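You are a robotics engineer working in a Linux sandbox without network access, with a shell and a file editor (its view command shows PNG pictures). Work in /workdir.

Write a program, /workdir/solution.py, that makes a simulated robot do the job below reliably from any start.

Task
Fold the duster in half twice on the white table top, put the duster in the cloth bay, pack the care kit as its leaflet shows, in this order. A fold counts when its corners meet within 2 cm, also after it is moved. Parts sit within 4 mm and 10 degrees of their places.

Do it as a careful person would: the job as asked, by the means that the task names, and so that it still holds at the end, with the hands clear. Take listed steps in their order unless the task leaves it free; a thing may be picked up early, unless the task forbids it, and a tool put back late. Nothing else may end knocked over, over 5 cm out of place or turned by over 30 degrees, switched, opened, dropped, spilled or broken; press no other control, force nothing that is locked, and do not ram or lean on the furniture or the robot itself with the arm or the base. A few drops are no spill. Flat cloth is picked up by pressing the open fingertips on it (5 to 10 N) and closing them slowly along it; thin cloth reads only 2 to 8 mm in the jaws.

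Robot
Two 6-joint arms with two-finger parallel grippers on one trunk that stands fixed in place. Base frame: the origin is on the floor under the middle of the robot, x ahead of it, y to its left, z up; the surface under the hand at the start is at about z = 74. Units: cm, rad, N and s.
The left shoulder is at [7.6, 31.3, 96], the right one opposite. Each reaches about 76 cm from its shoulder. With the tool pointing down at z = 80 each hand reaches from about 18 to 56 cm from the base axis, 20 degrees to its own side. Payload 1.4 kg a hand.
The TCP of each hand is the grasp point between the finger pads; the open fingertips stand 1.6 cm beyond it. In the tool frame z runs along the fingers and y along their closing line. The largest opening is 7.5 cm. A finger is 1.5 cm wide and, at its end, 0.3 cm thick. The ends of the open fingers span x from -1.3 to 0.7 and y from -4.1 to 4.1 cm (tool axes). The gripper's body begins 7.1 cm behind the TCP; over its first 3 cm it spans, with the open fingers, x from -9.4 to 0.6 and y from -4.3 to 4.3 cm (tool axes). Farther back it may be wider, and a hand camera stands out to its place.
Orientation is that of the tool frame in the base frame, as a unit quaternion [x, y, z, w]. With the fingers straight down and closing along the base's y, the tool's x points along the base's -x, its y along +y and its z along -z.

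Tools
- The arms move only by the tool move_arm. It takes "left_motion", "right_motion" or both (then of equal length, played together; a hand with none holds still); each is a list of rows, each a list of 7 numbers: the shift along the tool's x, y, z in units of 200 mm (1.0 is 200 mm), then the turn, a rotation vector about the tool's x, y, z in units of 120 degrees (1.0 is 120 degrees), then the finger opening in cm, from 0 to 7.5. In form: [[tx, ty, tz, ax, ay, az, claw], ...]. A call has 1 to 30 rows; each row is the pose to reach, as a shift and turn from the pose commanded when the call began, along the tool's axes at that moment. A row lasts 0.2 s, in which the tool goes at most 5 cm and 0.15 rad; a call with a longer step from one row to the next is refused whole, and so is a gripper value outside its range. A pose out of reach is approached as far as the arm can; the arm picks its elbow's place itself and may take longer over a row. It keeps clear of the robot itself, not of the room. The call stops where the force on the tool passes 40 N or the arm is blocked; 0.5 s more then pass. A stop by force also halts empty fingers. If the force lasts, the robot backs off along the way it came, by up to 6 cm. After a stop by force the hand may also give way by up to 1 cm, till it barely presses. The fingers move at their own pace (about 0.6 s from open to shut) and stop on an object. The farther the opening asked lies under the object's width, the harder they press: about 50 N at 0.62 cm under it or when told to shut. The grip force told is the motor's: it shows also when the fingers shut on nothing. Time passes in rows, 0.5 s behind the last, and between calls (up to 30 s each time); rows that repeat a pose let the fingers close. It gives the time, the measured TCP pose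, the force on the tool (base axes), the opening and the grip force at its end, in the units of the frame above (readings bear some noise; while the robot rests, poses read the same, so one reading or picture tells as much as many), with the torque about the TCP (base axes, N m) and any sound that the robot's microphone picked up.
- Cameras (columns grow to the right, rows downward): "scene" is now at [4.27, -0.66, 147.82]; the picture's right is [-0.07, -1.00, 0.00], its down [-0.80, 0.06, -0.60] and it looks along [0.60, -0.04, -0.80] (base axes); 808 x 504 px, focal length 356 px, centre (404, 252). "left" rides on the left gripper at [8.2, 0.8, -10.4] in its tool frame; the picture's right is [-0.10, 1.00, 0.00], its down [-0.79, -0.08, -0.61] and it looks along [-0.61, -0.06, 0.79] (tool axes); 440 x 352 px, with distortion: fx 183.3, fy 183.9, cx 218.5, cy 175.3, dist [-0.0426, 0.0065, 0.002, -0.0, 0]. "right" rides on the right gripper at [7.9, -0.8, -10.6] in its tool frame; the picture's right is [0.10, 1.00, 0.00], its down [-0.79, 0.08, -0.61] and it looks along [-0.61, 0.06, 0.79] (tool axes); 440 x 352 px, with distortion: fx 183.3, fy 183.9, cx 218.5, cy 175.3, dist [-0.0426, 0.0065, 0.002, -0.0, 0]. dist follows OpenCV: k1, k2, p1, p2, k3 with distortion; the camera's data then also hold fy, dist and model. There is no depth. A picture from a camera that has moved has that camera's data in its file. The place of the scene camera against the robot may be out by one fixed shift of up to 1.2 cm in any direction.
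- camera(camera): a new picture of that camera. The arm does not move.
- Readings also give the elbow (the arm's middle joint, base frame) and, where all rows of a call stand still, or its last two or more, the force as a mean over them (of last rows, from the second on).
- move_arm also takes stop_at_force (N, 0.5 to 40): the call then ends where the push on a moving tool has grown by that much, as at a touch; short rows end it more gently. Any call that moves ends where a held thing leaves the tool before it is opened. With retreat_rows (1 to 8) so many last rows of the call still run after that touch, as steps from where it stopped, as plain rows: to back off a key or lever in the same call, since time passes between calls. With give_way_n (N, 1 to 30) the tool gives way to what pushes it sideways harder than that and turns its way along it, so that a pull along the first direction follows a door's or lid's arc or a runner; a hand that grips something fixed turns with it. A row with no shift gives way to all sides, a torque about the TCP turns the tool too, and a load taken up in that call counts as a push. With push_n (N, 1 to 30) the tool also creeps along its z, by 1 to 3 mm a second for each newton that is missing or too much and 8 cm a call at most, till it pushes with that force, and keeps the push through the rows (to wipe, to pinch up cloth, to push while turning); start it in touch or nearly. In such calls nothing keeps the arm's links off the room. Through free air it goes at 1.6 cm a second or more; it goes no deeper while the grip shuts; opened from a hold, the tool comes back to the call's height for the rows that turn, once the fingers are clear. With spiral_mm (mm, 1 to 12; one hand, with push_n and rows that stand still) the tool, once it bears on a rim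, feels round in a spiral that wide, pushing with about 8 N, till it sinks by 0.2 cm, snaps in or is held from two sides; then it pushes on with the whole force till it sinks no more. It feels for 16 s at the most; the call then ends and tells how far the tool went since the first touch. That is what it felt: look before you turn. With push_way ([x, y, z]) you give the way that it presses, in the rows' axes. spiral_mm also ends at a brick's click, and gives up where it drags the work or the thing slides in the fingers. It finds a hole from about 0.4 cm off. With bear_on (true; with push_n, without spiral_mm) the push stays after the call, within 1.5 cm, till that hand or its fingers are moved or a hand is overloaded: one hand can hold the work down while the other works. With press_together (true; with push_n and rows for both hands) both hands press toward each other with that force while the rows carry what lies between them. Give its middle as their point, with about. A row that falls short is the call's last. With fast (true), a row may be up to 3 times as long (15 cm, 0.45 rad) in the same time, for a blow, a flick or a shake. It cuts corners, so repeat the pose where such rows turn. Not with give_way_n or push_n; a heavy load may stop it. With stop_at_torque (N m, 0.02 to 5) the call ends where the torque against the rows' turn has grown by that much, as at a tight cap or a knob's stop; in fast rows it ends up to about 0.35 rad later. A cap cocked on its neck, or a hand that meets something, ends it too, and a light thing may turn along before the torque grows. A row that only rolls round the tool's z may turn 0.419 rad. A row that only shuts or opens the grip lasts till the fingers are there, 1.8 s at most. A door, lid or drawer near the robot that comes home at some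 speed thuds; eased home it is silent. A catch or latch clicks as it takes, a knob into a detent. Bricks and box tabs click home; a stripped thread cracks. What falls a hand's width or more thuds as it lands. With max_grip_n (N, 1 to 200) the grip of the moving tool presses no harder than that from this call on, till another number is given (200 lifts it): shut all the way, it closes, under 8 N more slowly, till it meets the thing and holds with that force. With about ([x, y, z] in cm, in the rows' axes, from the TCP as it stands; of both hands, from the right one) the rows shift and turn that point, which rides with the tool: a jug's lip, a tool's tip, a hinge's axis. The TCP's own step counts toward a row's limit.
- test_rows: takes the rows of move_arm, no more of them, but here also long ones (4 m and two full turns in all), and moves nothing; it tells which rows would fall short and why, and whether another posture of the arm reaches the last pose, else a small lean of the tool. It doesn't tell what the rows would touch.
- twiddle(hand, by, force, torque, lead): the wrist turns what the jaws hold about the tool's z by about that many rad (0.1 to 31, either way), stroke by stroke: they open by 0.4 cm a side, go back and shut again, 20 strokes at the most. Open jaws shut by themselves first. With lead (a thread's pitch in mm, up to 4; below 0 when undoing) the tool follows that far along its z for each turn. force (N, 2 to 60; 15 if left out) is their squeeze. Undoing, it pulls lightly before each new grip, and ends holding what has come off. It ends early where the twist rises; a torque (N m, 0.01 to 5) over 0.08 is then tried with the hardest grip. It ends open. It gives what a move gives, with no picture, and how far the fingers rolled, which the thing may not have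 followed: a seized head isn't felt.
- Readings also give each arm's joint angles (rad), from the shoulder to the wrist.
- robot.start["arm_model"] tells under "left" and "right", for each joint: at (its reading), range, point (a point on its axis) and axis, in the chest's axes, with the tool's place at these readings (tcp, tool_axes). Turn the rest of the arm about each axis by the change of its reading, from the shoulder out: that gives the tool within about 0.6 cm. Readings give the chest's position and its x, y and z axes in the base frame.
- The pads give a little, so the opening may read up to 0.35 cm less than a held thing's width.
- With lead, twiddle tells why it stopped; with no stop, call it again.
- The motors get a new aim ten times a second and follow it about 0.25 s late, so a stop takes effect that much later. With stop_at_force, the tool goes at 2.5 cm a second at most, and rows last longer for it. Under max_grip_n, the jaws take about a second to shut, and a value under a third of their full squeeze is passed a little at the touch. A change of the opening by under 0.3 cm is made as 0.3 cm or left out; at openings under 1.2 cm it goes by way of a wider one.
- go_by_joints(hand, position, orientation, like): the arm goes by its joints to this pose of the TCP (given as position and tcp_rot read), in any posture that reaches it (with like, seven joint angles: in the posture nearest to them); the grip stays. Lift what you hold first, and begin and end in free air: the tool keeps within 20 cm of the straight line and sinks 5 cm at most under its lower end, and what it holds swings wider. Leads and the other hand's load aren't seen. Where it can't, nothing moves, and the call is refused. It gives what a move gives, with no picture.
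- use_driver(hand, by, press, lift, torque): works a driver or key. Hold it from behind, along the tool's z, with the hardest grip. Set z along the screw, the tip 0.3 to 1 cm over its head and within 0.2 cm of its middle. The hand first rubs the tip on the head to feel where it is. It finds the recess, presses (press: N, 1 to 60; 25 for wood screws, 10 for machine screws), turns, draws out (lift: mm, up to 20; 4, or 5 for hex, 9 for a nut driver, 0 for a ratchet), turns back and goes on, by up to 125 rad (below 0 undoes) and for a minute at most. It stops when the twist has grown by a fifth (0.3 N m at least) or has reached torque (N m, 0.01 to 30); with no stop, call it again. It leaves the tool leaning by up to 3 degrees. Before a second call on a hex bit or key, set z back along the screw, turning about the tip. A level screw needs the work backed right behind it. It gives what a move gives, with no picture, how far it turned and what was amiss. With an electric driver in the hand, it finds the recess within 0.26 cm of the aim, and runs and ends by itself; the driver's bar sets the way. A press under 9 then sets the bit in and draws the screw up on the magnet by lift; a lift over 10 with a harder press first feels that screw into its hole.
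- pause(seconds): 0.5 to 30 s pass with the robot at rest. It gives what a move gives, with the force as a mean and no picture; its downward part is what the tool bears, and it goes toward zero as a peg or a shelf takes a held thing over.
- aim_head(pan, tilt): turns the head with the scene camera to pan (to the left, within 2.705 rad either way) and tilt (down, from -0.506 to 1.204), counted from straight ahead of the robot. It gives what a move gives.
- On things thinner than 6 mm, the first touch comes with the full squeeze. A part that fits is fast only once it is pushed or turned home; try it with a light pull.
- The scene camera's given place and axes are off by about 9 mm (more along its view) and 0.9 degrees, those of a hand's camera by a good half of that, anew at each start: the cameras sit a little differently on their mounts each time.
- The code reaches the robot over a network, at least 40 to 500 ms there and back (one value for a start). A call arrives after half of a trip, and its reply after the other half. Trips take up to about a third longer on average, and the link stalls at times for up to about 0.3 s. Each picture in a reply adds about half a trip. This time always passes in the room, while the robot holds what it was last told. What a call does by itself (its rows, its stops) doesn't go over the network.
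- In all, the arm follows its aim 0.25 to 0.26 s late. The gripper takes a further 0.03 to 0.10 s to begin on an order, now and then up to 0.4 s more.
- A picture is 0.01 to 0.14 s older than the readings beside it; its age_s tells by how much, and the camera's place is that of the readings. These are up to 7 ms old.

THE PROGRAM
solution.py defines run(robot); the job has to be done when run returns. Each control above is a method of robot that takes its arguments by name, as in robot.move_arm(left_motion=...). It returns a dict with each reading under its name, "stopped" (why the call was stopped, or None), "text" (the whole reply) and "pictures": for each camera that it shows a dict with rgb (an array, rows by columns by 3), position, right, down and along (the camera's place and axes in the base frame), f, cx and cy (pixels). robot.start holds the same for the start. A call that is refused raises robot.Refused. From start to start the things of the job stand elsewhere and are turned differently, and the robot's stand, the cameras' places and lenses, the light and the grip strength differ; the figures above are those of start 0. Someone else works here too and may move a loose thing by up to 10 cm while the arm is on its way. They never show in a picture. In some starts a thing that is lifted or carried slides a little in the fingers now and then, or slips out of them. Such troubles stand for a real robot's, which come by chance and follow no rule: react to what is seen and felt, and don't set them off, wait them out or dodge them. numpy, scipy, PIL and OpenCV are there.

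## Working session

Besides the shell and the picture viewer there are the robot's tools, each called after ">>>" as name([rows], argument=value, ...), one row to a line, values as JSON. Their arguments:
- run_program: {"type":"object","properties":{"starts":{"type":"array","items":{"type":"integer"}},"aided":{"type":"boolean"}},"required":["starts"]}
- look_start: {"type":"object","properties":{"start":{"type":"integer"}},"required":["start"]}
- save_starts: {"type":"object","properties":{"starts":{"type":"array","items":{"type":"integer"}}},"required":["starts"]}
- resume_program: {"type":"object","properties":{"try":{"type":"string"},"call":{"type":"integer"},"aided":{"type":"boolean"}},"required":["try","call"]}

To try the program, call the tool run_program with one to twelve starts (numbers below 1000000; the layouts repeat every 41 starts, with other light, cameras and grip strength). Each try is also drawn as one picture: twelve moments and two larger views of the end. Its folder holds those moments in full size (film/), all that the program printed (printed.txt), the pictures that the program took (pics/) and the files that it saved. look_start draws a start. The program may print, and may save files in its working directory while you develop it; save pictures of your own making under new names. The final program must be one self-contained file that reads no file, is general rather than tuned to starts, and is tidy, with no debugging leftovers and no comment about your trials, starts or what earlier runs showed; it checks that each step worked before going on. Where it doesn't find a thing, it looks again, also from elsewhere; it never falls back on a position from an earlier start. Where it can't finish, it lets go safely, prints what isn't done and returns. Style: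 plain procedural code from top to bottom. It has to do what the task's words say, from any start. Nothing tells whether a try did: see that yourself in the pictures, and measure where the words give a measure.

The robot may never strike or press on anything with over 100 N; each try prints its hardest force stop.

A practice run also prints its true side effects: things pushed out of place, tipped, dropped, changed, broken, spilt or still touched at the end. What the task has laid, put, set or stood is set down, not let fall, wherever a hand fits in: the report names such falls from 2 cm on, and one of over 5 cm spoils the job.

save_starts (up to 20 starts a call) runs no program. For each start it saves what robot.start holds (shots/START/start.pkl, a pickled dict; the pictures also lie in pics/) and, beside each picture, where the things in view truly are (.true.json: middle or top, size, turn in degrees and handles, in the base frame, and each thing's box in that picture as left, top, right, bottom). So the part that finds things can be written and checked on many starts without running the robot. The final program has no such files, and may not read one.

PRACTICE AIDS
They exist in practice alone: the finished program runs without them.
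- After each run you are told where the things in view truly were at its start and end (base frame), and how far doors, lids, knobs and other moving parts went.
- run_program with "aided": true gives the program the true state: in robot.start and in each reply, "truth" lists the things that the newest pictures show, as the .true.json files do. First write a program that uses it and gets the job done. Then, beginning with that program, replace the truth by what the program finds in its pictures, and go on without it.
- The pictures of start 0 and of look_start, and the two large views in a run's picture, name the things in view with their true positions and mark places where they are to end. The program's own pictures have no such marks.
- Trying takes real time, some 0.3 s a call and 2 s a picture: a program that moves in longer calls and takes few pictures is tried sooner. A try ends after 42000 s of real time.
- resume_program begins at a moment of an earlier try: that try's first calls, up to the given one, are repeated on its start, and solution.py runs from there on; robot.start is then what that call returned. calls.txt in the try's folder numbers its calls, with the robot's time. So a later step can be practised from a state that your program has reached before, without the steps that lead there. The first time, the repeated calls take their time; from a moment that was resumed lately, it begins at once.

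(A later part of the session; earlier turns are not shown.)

View /tmp/m.png

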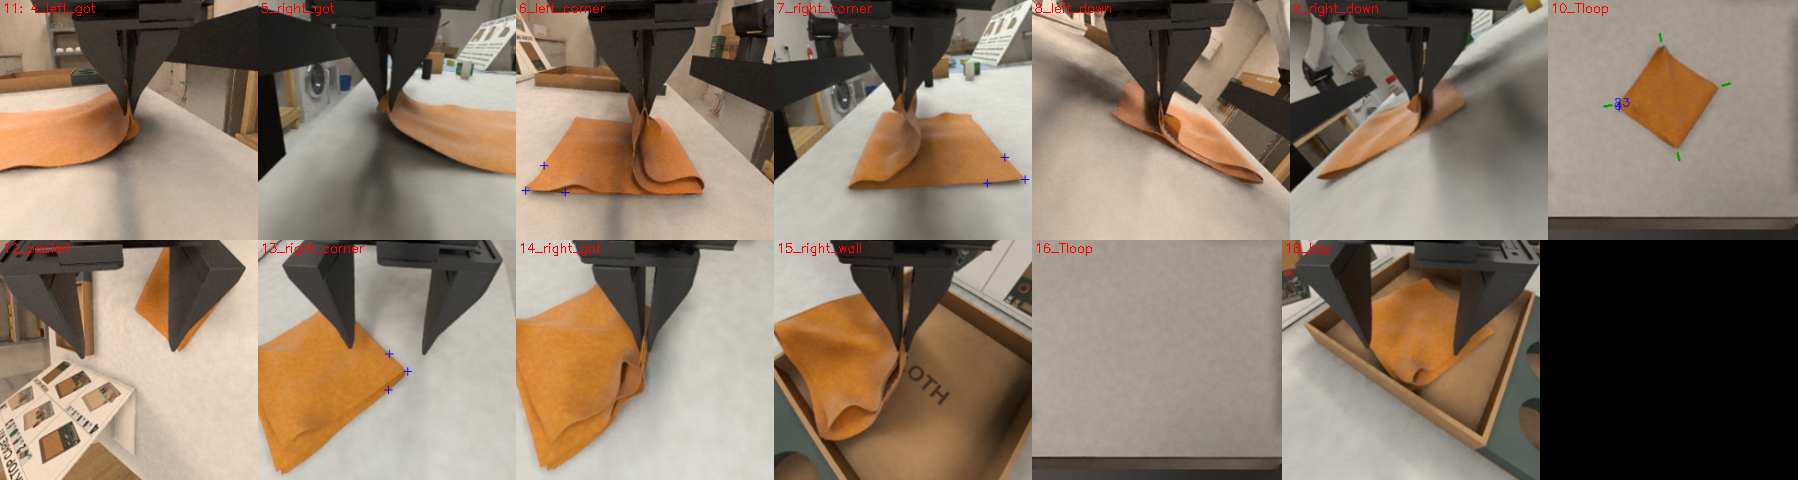

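```bash
cd /workdir; ls dev | tr '\n' ' '; wc -l dev/a_core.py dev/b_cal.py dev/c_see.py dev/d_parts.py dev/e_cloth.py dev/dbg2.py dev/dbg3.py; cat dev/mk.sh; cat dev/j7.py dev/j8.py dev/i0.py
```

```text
NOTES.md a_core.py b_cal.py c_see.py cl0.py cl1.py cl2.py core0.py core1.py crop.py d_parts.py dbg0.py dbg1.py dbg2.py dbg3.py dz.py e1.py e10.py e11.py e2.py e3.py e4.py e5.py e6.py e7.py e8.py e9.py e_cloth.py e_cloth_old.py e_cloth_v2.py e_cloth_v3.py e_cloth_v4.py f1.py f2.py g0.py g1.py g2.py g3.py g4.py g5.py h0.py h1.py h2.py h3.py h4.py i0.py j0.py j1.py j2.py j3.py j4.py j5.py j6.py j7.py j8.py k1.py k10.py k11.py k12.py k2.py k3.py k4.py k5.py k6.py k7.py k8.py k9.py last.sh lg.sh m16.py mk.sh mm.py multi.py p1.py p10.py p11.py p2.py p3.py p4.py p5.py p6.py p7.py p8.py p9.py sel.py show.py sum.sh t2.py t3.py t4.py t5.py t6.py t7.py t8.py t9.py t_ik.py tops.py vis0.py zoom.py    394 dev/a_core.py
   155 dev/b_cal.py
   304 dev/c_see.py
   665 dev/d_parts.py
   719 dev/e_cloth.py
    44 dev/dbg2.py
    60 dev/dbg3.py
  2341 total
#!/bin/bash
cd /workdir/dev; cat a_core.py b_cal.py c_see.py d_parts.py e_cloth.py dbg2.py dbg3.py "$@" > ../solution.py; python3 -m pyflakes ../solution.py 2>/dev/null | grep -v redefinition | head; python3 -c "import ast;ast.parse(open('../solution.py').read())"

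def cycles(folds, limit, most=9):
    t0, steps, done = S['last']['time'], 0, 0
    while S['last']['time'] < t0 + limit and done < most:
        try:
            withdraw()
            outline = see_cloth('loop')
            note_duster(outline)
            if folds == 3:
                print('INBAY', is_in_bay(outline), is_square(outline))
                sample_view(corner_view('right', outline), 'bay', heading(S['open corner'] - math.pi / 4))
                folds, done = 0, done + 1
            elif folds == 2 and is_square(outline):
                mark('packet%d' % _N[0])
                sample_view(corner_view('left', outline), 'packet', heading(S['open corner'] - math.pi / 4)); park('left')
                stow(outline); folds = 3
            elif folds == 1 and is_strip(outline):
                set_layers(outline); print('STRIP', layers(-left_of(rectangle_of(outline)[1]))); mark('strip%d' % _N[0])
                second_fold(outline); folds = 2
            else:
                if folds: print('REJECTED', folds, dists())
                folds = 0
                edge = area_of(outline) > 560 and near_edge(outline)
                sides = edge and side_hems(outline, edge)
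                print('EDGE' if edge else 'no edge', steps, sides)
                if sides and first_fold(edge, sides):
                    folds, steps = 1, 0
                else:
                    steps += 1
                    spread_more(outline, 0.5 * (steps - 1))
        except LostHold:
            import traceback
            print('LOST', gap('left'), gap('right'), [f.name for f in traceback.extract_tb(__import__('sys').exc_info()[2])][1:]); lay_aside(); steps += 1

def run(robot):
    resume(robot, '053_start11', 'strip')
    cycles(1, 300, 1)

def release_rows(steps, out):
    """steps: (outwards, up, opening)"""
    start = {hand: S["aim"][hand] for hand in SIDE}
    play([{hand: (p + at(out * x, up), R, w) for hand, (p, R) in start.items()} for x, up, w in steps])


def release_test(variant):
    span, length = CLOTH - 2 * FROM_CORNER, CLOTH - DEPTH + 1
    lift_between(-2, length, span)
    low = (0.8, 0.8, 0.6, 3.0, 0.8, 1.6)[variant]
    stations = [(x - 4, h) for x, h in laying(length, 3.0)]
    carry_cloth(abreast(stations + [(stations[-1][0] + 2, low)] * 2, span))
    out = heading(0)
    for hand in SIDE: keep(look(hand), hand + '_low')
    tips = {h: tip_of(h) for h in SIDE}
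    print('LOW', variant, tips, [round(math.asin(S['aim'][h][1][0, 2]), 2) for h in SIDE], tr())
    ramp = [0.7, 1.4, 2.1, 2.8]
    if variant in (0, 3):
        release_rows([(0, 0, 3.6)] * 4, out); rest = 0
    elif variant in (1, 5):
        release_rows([(-w / 2, 0, w) for w in ramp + [2.8] * 2], out); rest = 7.0
    elif variant == 2:
        release_rows([(w / 2, 0, w) for w in ramp + [2.8] * 2], out); rest = 4.5
    else:
        release_rows([(0, 0, 3.6)] * 4, out); rest = 6.0
    for hand in SIDE: keep(look(hand), hand + '_open')
    print('OPEN', tr())
    w = S['grip']['left']
    if rest: release_rows([(x, 0, w) for x in np.arange(0.8, rest + 0.5, 0.8)], out)
    travel({hand: [raised(S["aim"][hand], 6.0)] for hand in SIDE}, 2.5)
    for hand in SIDE: keep(look(hand), hand + '_free')
    C = np.array(tr()[0]); C[:, :2] += gauge()
    far = {h: C[np.linalg.norm(C[:, :2] - tips[h][:2] - [3, 2.4 * SIDE[h]], axis=1).argmin()] for h in SIDE}
    print('RELEASE', variant, 'corner-tip', [(far[h] - at(tips[h], 74)).round(1) for h in SIDE], dists(), tr()[1:])


def run(robot):
    begin(robot)
    survey_things(calibrate())
    choose_zone(); park('left', 'right'); print('zone', S['zone'], S['table'])
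    S['dice'] = np.random.default_rng(0)
    try:
        note_duster(see_cloth('start'))
        clear_zone()
        t0, variant, steps = S['last']['time'], int(S['table'][0] * 2 + S['table'][1] * 2) % 6, 0
        while S['last']['time'] < t0 + 420:
            try:
                withdraw()
                outline = see_cloth('loop')
                note_duster(outline)
                edge = area_of(outline) > 450 and near_edge(outline)
                if edge and all(scooping(hand, corner, FACING_PITCH)[0] for hand, corner in edge.items()):
                    print('EDGE after', steps, [near_corner(c['tip']) for c in edge.values()])
                    if steps: mark('edge%d' % _N[0])
                    scoop_edge(edge, FACING_PITCH); steps = 0
                    variant = (variant + 1) % 6
                    release_test(variant)
                else:
                    steps += 1
                    spread_more(outline, 0.7 * (steps - 1))
            except LostHold:
                print('LOST', gap('left'), gap('right')); lay_aside(); steps += 1
    except Failed as e:
        print('FAILED', e)
```

```bash
cd /workdir; cat dev/a_core.py
```

```text
"""Folds the duster twice, puts it in the cloth bay and packs the care kit."""
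import math
import re

import cv2
import numpy as np
from scipy.optimize import linear_sum_assignment
from scipy.spatial import cKDTree
from scipy.spatial.transform import Rotation

# Lengths are in cm and angles in rad. Poses are (position, axes) in the base frame, corrected by the calibration.
TABLE_Z = 74.0
OPEN = 7.5
UP = np.array([0.0, 0.0, 1.0])
SIDE = {"left": 1.0, "right": -1.0}
TIP = np.array([0.0, 0.0, 1.6])
FINGERS_DOWN = np.diag([-1.0, 1.0, -1.0])

# The arms' build: a yaw joint on a column, three pitch joints, a side joint and a roll joint.
# The columns stand on a plate, given by its front left top corner.
BASE = {"left": np.array([6.0, 30.0, 96.0]), "right": np.array([6.0, -30.0, 96.0])}
PLATE = np.array([16.3, 46.0, 86.0])
WRIST_IN_TOOL = np.array([-4.4, 0.0, -16.64])
UPPER, FORE, WRIST_LINK, SHOULDER_OUT, FORE_BEND = 26.4, 25.22, 7.39, 2.0, 0.2404
LOW = np.array([-2.58, -1.53, 0.55, -1.535, -1.535, -2.059])
HIGH = np.array([2.58, 2.05, 3.054, 1.535, 1.535, 2.059])

S = {}


class Failed(Exception):
    """A step could not be done."""


# ---------------------------------------------------------------- geometry

def rot(v):
    return cv2.Rodrigues(np.array(v, float))[0]


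def rotvec(m):
    return Rotation.from_matrix(m).as_rotvec()


def norm(v):
    return float(np.linalg.norm(v))


def unit(v):
    v = np.asarray(v, float)
    return v / (np.linalg.norm(v, axis=-1, keepdims=True) + 1e-12)


def wrap(angle, period=2 * math.pi):
    return (angle + period / 2) % period - period / 2


def at(xy, z):
    return np.array([xy[0], xy[1], z], float)


def heading(angle):
    return np.array([math.cos(angle), math.sin(angle)])


def angle_of(v):
    return math.atan2(v[1], v[0])


def left_of(v):
    return np.array([-v[1], v[0]])


def chain(a, b):
    return a[0] + a[1] @ b[0], a[1] @ b[1]


def inverse(a):
    return -a[1].T @ a[0], a[1].T


def raised(pose, height):
    return pose[0] + UP * height, pose[1]


def turned(pose, angle):
    return pose[0], pose[1] @ rot([0, 0, angle])


def nudged(pose, change):
    return pose[0] + change[:3], rot(change[3:6]) @ pose[1]


def robust_fit(errors, x, spread, scales):
    """Finds the x near zero (within about spread) that makes most of the errors small; scales narrow down."""
    x, spread = np.array(x, float), np.asarray(spread, float)
    for scale in scales:
        error = errors(x)
        slope = np.stack([(errors(x + 1e-5 * step) - error) / 1e-5 for step in np.eye(len(x))], 1)
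        change = np.zeros(len(x))
        for _ in range(6):
            weighted = slope.T / (scale ** 2 + (error + slope @ change) ** 2)
            change = -np.linalg.solve(weighted @ slope + np.diag(spread ** -2), weighted @ error + x / spread ** 2)
        x += change
    return x


# ---------------------------------------------------------------- the arms' kinematics

def tool(yaw=0.0, pitch=0.0, roll=0.0):
    """Fingers down, then leaning towards the heading yaw by pitch; they close across that heading."""
    return rot([0, 0, yaw]) @ rot([0, -pitch, 0]) @ rot([roll, 0, 0]) @ FINGERS_DOWN


def bearing(hand, p):
    return angle_of(np.asarray(p, float)[:2] - BASE[hand][:2])


def wrist_axes(angles):
    return rot([0, angles[0] - math.pi, 0]) @ rot([angles[1], 0, 0]) @ FINGERS_DOWN @ rot([0, 0, angles[2]])


def wrist_angles(hand, p, R):
    local = rot([0, 0, -bearing(hand, p + R @ WRIST_IN_TOOL)]) @ R
    z = local[:, 2]
    link = unit([z[0], 0, z[2]])
    x = np.array([link[2], 0, -link[0]])
    return np.array([math.atan2(link[0], link[2]) % (2 * math.pi), math.asin(np.clip(z[1], -1, 1)),
                     math.atan2(np.cross(x, local[:, 0]) @ z, x @ local[:, 0])])


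def wrist_pose(hand, p, angles):
    local = wrist_axes(angles)
    across = -(local @ WRIST_IN_TOOL)[1] / max(norm((p - BASE[hand])[:2]), 1e-6)
    return rot([0, 0, bearing(hand, p) - math.asin(np.clip(across, -1, 1))]) @ local


def joints_for(hand, p, R):
    w = p + R @ WRIST_IN_TOOL - BASE[hand]
    aim, side, roll = wrist_angles(hand, p, R)
    out = norm(w[:2]) - WRIST_LINK * math.sin(aim) - SHOULDER_OUT
    high = w[2] - WRIST_LINK * math.cos(aim)
    bend = math.acos(np.clip((out ** 2 + high ** 2 - UPPER ** 2 - FORE ** 2) / (2 * UPPER * FORE), -1, 1))
    shoulder = math.atan2(out, high) - math.atan2(FORE * math.sin(bend), UPPER + FORE * math.cos(bend))
    elbow = bend + FORE_BEND
    return np.array([angle_of(w), shoulder, elbow, wrap(aim - shoulder - elbow), side, roll])


def pose_for(hand, q):
    links = ((UPPER, q[1]), (FORE, q[1] + q[2] - FORE_BEND), (WRIST_LINK, q[1] + q[2] + q[3]))
    wrist = [SHOULDER_OUT + sum(size * math.sin(a) for size, a in links), 0,
             sum(size * math.cos(a) for size, a in links)]
    turn = rot([0, 0, q[0]])
    R = turn @ wrist_axes([q[1] + q[2] + q[3], q[4], q[5]])
    return BASE[hand] + turn @ wrist - R @ WRIST_IN_TOOL, R


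def true_pose(hand, read):
    """Where the tool really is when the motors read this pose."""
    fix = S["fix"][hand]
    return chain(chain(fix["base"], pose_for(hand, joints_for(hand, *read) + fix["joints"])), fix["tool"])


def motor_joints(hand, p, R):
    fix = S["fix"][hand]
    return joints_for(hand, *chain(chain(inverse(fix["base"]), (p, R)), inverse(fix["tool"]))) - fix["joints"]


def margin(hand, p, R):
    """How far the nearest joint is from its limit at this pose; below zero it is out of reach."""
    q = motor_joints(hand, p, R)
    return float(min((q - LOW).min(), (HIGH - q).min()))


# ---------------------------------------------------------------- moving

def note(reply):
    S["last"] = reply
    for hand in SIDE:
        S["read"][hand] = (np.array(reply[hand + "_position"], float),
                           Rotation.from_quat(reply[hand + "_tcp_rot"]).as_matrix())
        S["pose"][hand] = true_pose(hand, S["read"][hand])
    return reply


def resync(*hands):
    """Takes the pose that a hand has reached as the one commanded."""
    for hand in hands:
        S["sent"][hand], S["aim"][hand] = S["read"][hand], S["pose"][hand]


def gap(hand):
    return S["last"][hand + "_finger_gap"]


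def row_of(step, opening):
    return [float(v) for v in (*step[0] / 20, *rotvec(step[1]) / math.radians(120), opening)]


def play(frames, **options):
    """Runs rows given as {hand: (position, axes, opening)}; tells whether all of them ran in full."""
    for first in range(0, len(frames), 30):
        chunk = frames[first:first + 30]
        motions, sent = {}, {}
        for hand in chunk[0]:
            motions[hand + "_motion"] = []
            for p, R, opening in (frame[hand] for frame in chunk):
                sent[hand] = pose_for(hand, motor_joints(hand, p, R))
                motions[hand + "_motion"].append(row_of(chain(inverse(S["sent"][hand]), sent[hand]), opening))
        reply = note(S["robot"].move_arm(**motions, **options))
        whole = not reply["stopped"] and "hand out of reach" not in reply["text"]
        for hand, (p, R, opening) in chunk[-1].items():
            S["grip"][hand], S["sent"][hand], S["aim"][hand] = opening, sent[hand], (p, R)
            if not whole or "push_n" in options or norm(p - S["pose"][hand][0]) > 6:
                resync(hand)
        if not whole:
            print("   PLAY", reply["stopped"], [l for l in reply["text"].split("\n") if "out of reach" in l])  # DEV
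            return False
    return True


def rows_through(frames, step=4.6):
    """Fills in rows between frames so that no hand passes the limits of a row."""
    last = {hand: S["aim"][hand] for hand in frames[0]}
    rows = []
    for frame in frames:
        turns = {hand: rotvec(last[hand][1].T @ frame[hand][1]) for hand in frame}
        count = max(1, *(math.ceil(max(norm(frame[hand][0] - last[hand][0]) / step, norm(turns[hand]) / 0.135))
                         for hand in frame))
        for share in np.arange(1, count + 1) / count:
            rows.append({hand: (last[hand][0] + (p - last[hand][0]) * share,
                                last[hand][1] @ rot(turns[hand] * share), opening)
                         for hand, (p, _, opening) in frame.items()})
        last = {hand: frame[hand][:2] for hand in frame}
    return rows


def reachable_pose(hand, p, angles):
    """The pose with these wrist angles, the fingers leaning outwards as much as the reach needs."""
    for lean in np.arange(0, 1.5, 0.02):
        R = wrist_pose(hand, p, angles - [lean, 0, 0])
        if margin(hand, p, R) > 0.02:
            return R
    return wrist_pose(hand, p, angles)


def frames_along(ways, step=4.0):
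    """Frames that take each hand through its list of (position, axes); the hands pass their way points together."""
    last = {hand: (S["aim"][hand][0], wrist_angles(hand, *S["aim"][hand])) for hand in ways}
    frames = []
    for goals in zip(*ways.values()):
        goals = {hand: (p, wrist_angles(hand, p, R)) for hand, (p, R) in zip(ways, goals)}
        count = max(1, *(math.ceil(max(norm(p - last[hand][0]) / step, np.abs(a - last[hand][1]).max() / 0.115))
                         for hand, (p, a) in goals.items()))
        for share in np.arange(1, count + 1) / count:
            frame = {}
            for hand, (p, angles) in goals.items():
                p0, angles0 = last[hand]
                between = p0 + (p - p0) * share
                frame[hand] = (between, reachable_pose(hand, between, angles0 + (angles - angles0) * share),
                               S["grip"][hand])
            frames.append(frame)
        last = goals
    return frames


def travel(ways, step=4.0, **options):
    return play(rows_through(frames_along(ways, step)), **options)


def accepted(ways):
    """Asks the robot whether the hands could take the last two poses of their ways without meeting the robot itself."""
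    motions = {hand + "_motion": [row_of(chain(inverse(S["sent"][hand]), pose_for(hand, motor_joints(hand, *pose))),
                                         S["grip"][hand]) for pose in way] for hand, way in ways.items()}
    short = " ".join(re.findall(r"fall short: row ([\d, ]+)", S["robot"].test_rows(**motions)["text"]))
    return all(int(row) < len(way) - 1 for row in re.findall(r"\d+", short) for way in ways.values())


def has_room(hand, pose, spare=0.7):
    """Whether the hand keeps clear of the robot's own body at this pose, with some room to spare."""
    p, R = pose
    return p[0] > 30 or accepted({hand: [(p + [10, 0, 8], R), (p + [0, 0, 3], R), (p - [spare, 0, 0], R)]})


def with_room(hand, pose):
    """The same pose, moved as far ahead as it takes to clear the robot's own body."""
    return next(moved for moved in ((pose[0] + [ahead, 0, 0], pose[1]) for ahead in range(0, 32, 2))
                if has_room(hand, moved))


def straight(hand, p, R=None, step=3.0, rest=0, **options):
    """Moves in a straight line without changing the lean for the sake of reach."""
    frame = {hand: (np.asarray(p, float), S["aim"][hand][1] if R is None else R, S["grip"][hand])}
    return play(rows_through([frame], step) + [frame] * rest, **options)


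def set_grip(hands, openings, **options):
    return play([{hand: (*S["aim"][hand], opening) for hand in hands} for opening in openings], **options)


def park(*hands):
    """Lifts the hands and takes them to the sides, out of the scene camera's way."""
    ways = {}
    for hand in hands:
        p, R = S["aim"][hand]
        rest = (np.array([22.0, 52.0 * SIDE[hand], 100.0]), tool(0.9 * SIDE[hand], 0.1))
        if norm(p - rest[0]) > 3:
            up = with_room(hand, (at(p, max(p[2], 94.0)), R))
            ways[hand] = [up, (np.array([max(up[0][0], 30.0), up[0][1], up[0][2]]), R) if abs(p[1]) < 44 else up, rest]
    if ways and not travel(ways):
        for hand, way in ways.items():
            if not travel({hand: [(S["aim"][hand][0] + [6, 0, 3], S["aim"][hand][1]), way[-1]]}):
                regain_posture(hand, way[-1])


def regain_posture(hand, pose):
    """Takes an arm that is stuck, as with its elbow bent the wrong way, to this pose by its joints."""
    q = motor_joints(hand, *pose)
    p, R = pose_for(hand, q)
    try:
        note(S["robot"].go_by_joints(hand=hand, position=p.tolist(), like=np.insert(q, 2, 0.0).tolist(),
                                     orientation=Rotation.from_matrix(R).as_quat().tolist()))
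    except S["robot"].Refused as refusal:
        print("The arm cannot be moved by its joints:", refusal)
    resync(hand)


# ---------------------------------------------------------------- cameras

def camera_of(shot):
    axes = np.array([shot["right"], shot["down"], shot["along"]], float).T
    return {"pose": (np.array(shot["position"], float), Rotation.from_matrix(axes).as_matrix()),
            "f": np.array([shot["f"], shot.get("fy", shot["f"])], float),
            "c": np.array([shot["cx"], shot["cy"]], float),
            "dist": np.array(shot.get("dist", np.zeros(5)), float), "rgb": np.asarray(shot["rgb"], np.uint8)}


def raw_picture(name):
    reply = S["robot"].camera(camera=name)
    S["truth"] = {t["name"]: t for t in reply.get("truth", [])}  # DEV
    return dict(camera_of(reply["pictures"][name]), name=name, gap=gap(name) if name in SIDE else None)


def calibrated(cam):
    """The same picture with the camera's true pose; of a hand's camera also with the tool's pose at that moment."""
    fix = S["fix"][cam["name"]]
    if cam["name"] == "scene":
        return dict(cam, pose=nudged(cam["pose"], fix))
    held_at = true_pose(cam["name"], chain(cam["pose"], inverse(fix["told mount"])))
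    return dict(cam, pose=chain(held_at, fix["mount"]), tool=held_at)


def picture(name):
    return calibrated(raw_picture(name))


def distort(xy, k):
    x, y = xy[..., 0], xy[..., 1]
    r2 = np.minimum(x * x + y * y, 3.5)
    radial = 1 + r2 * (k[0] + r2 * (k[1] + r2 * k[4]))
    return np.stack([x * radial + 2 * k[2] * x * y + k[3] * (r2 + 2 * x * x),
                     y * radial + k[2] * (r2 + 2 * y * y) + 2 * k[3] * x * y], -1)


def project(cam, points):
    q = (np.asarray(points, float) - cam["pose"][0]) @ cam["pose"][1]
    return distort(q[..., :2] / np.maximum(q[..., 2:], 0.01), cam["dist"]) * cam["f"] + cam["c"]


def sights(cam, pixels):
    """The unit rays through these pixels in the camera's own axes."""
    seen = (np.asarray(pixels, float) - cam["c"]) / cam["f"]
    xy = seen.copy()
    for _ in range(8):
        xy += seen - distort(xy, cam["dist"])
    return unit(np.concatenate([xy, np.ones_like(xy[..., :1])], -1))


def on_plane(cam, pixels, z):
    p, R = cam["pose"]
    rays = sights(cam, pixels) @ R.T
    return p + rays * ((z - p[2]) / np.minimum(rays[..., 2], -1e-3))[..., None]


def sample(image, pixels, outside=None):
    """The image's values at these pixels; beyond its border outside, or else the border's."""
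    pixels = np.clip(pixels, -1e4, 1e4).astype(np.float32)
    flat = pixels.reshape(-1, 2)
    padded = np.zeros((-(-len(flat) // 256) * 256, 2), np.float32)
    padded[:len(flat)] = flat
    border = cv2.BORDER_REPLICATE if outside is None else cv2.BORDER_CONSTANT
    values = cv2.remap(image, padded.reshape(-1, 256, 2), None, cv2.INTER_LINEAR, borderMode=border,
                       borderValue=[outside or 0] * 4)
    return values.reshape(-1, *image.shape[2:])[:len(flat)].reshape(pixels.shape[:-1] + image.shape[2:])
```

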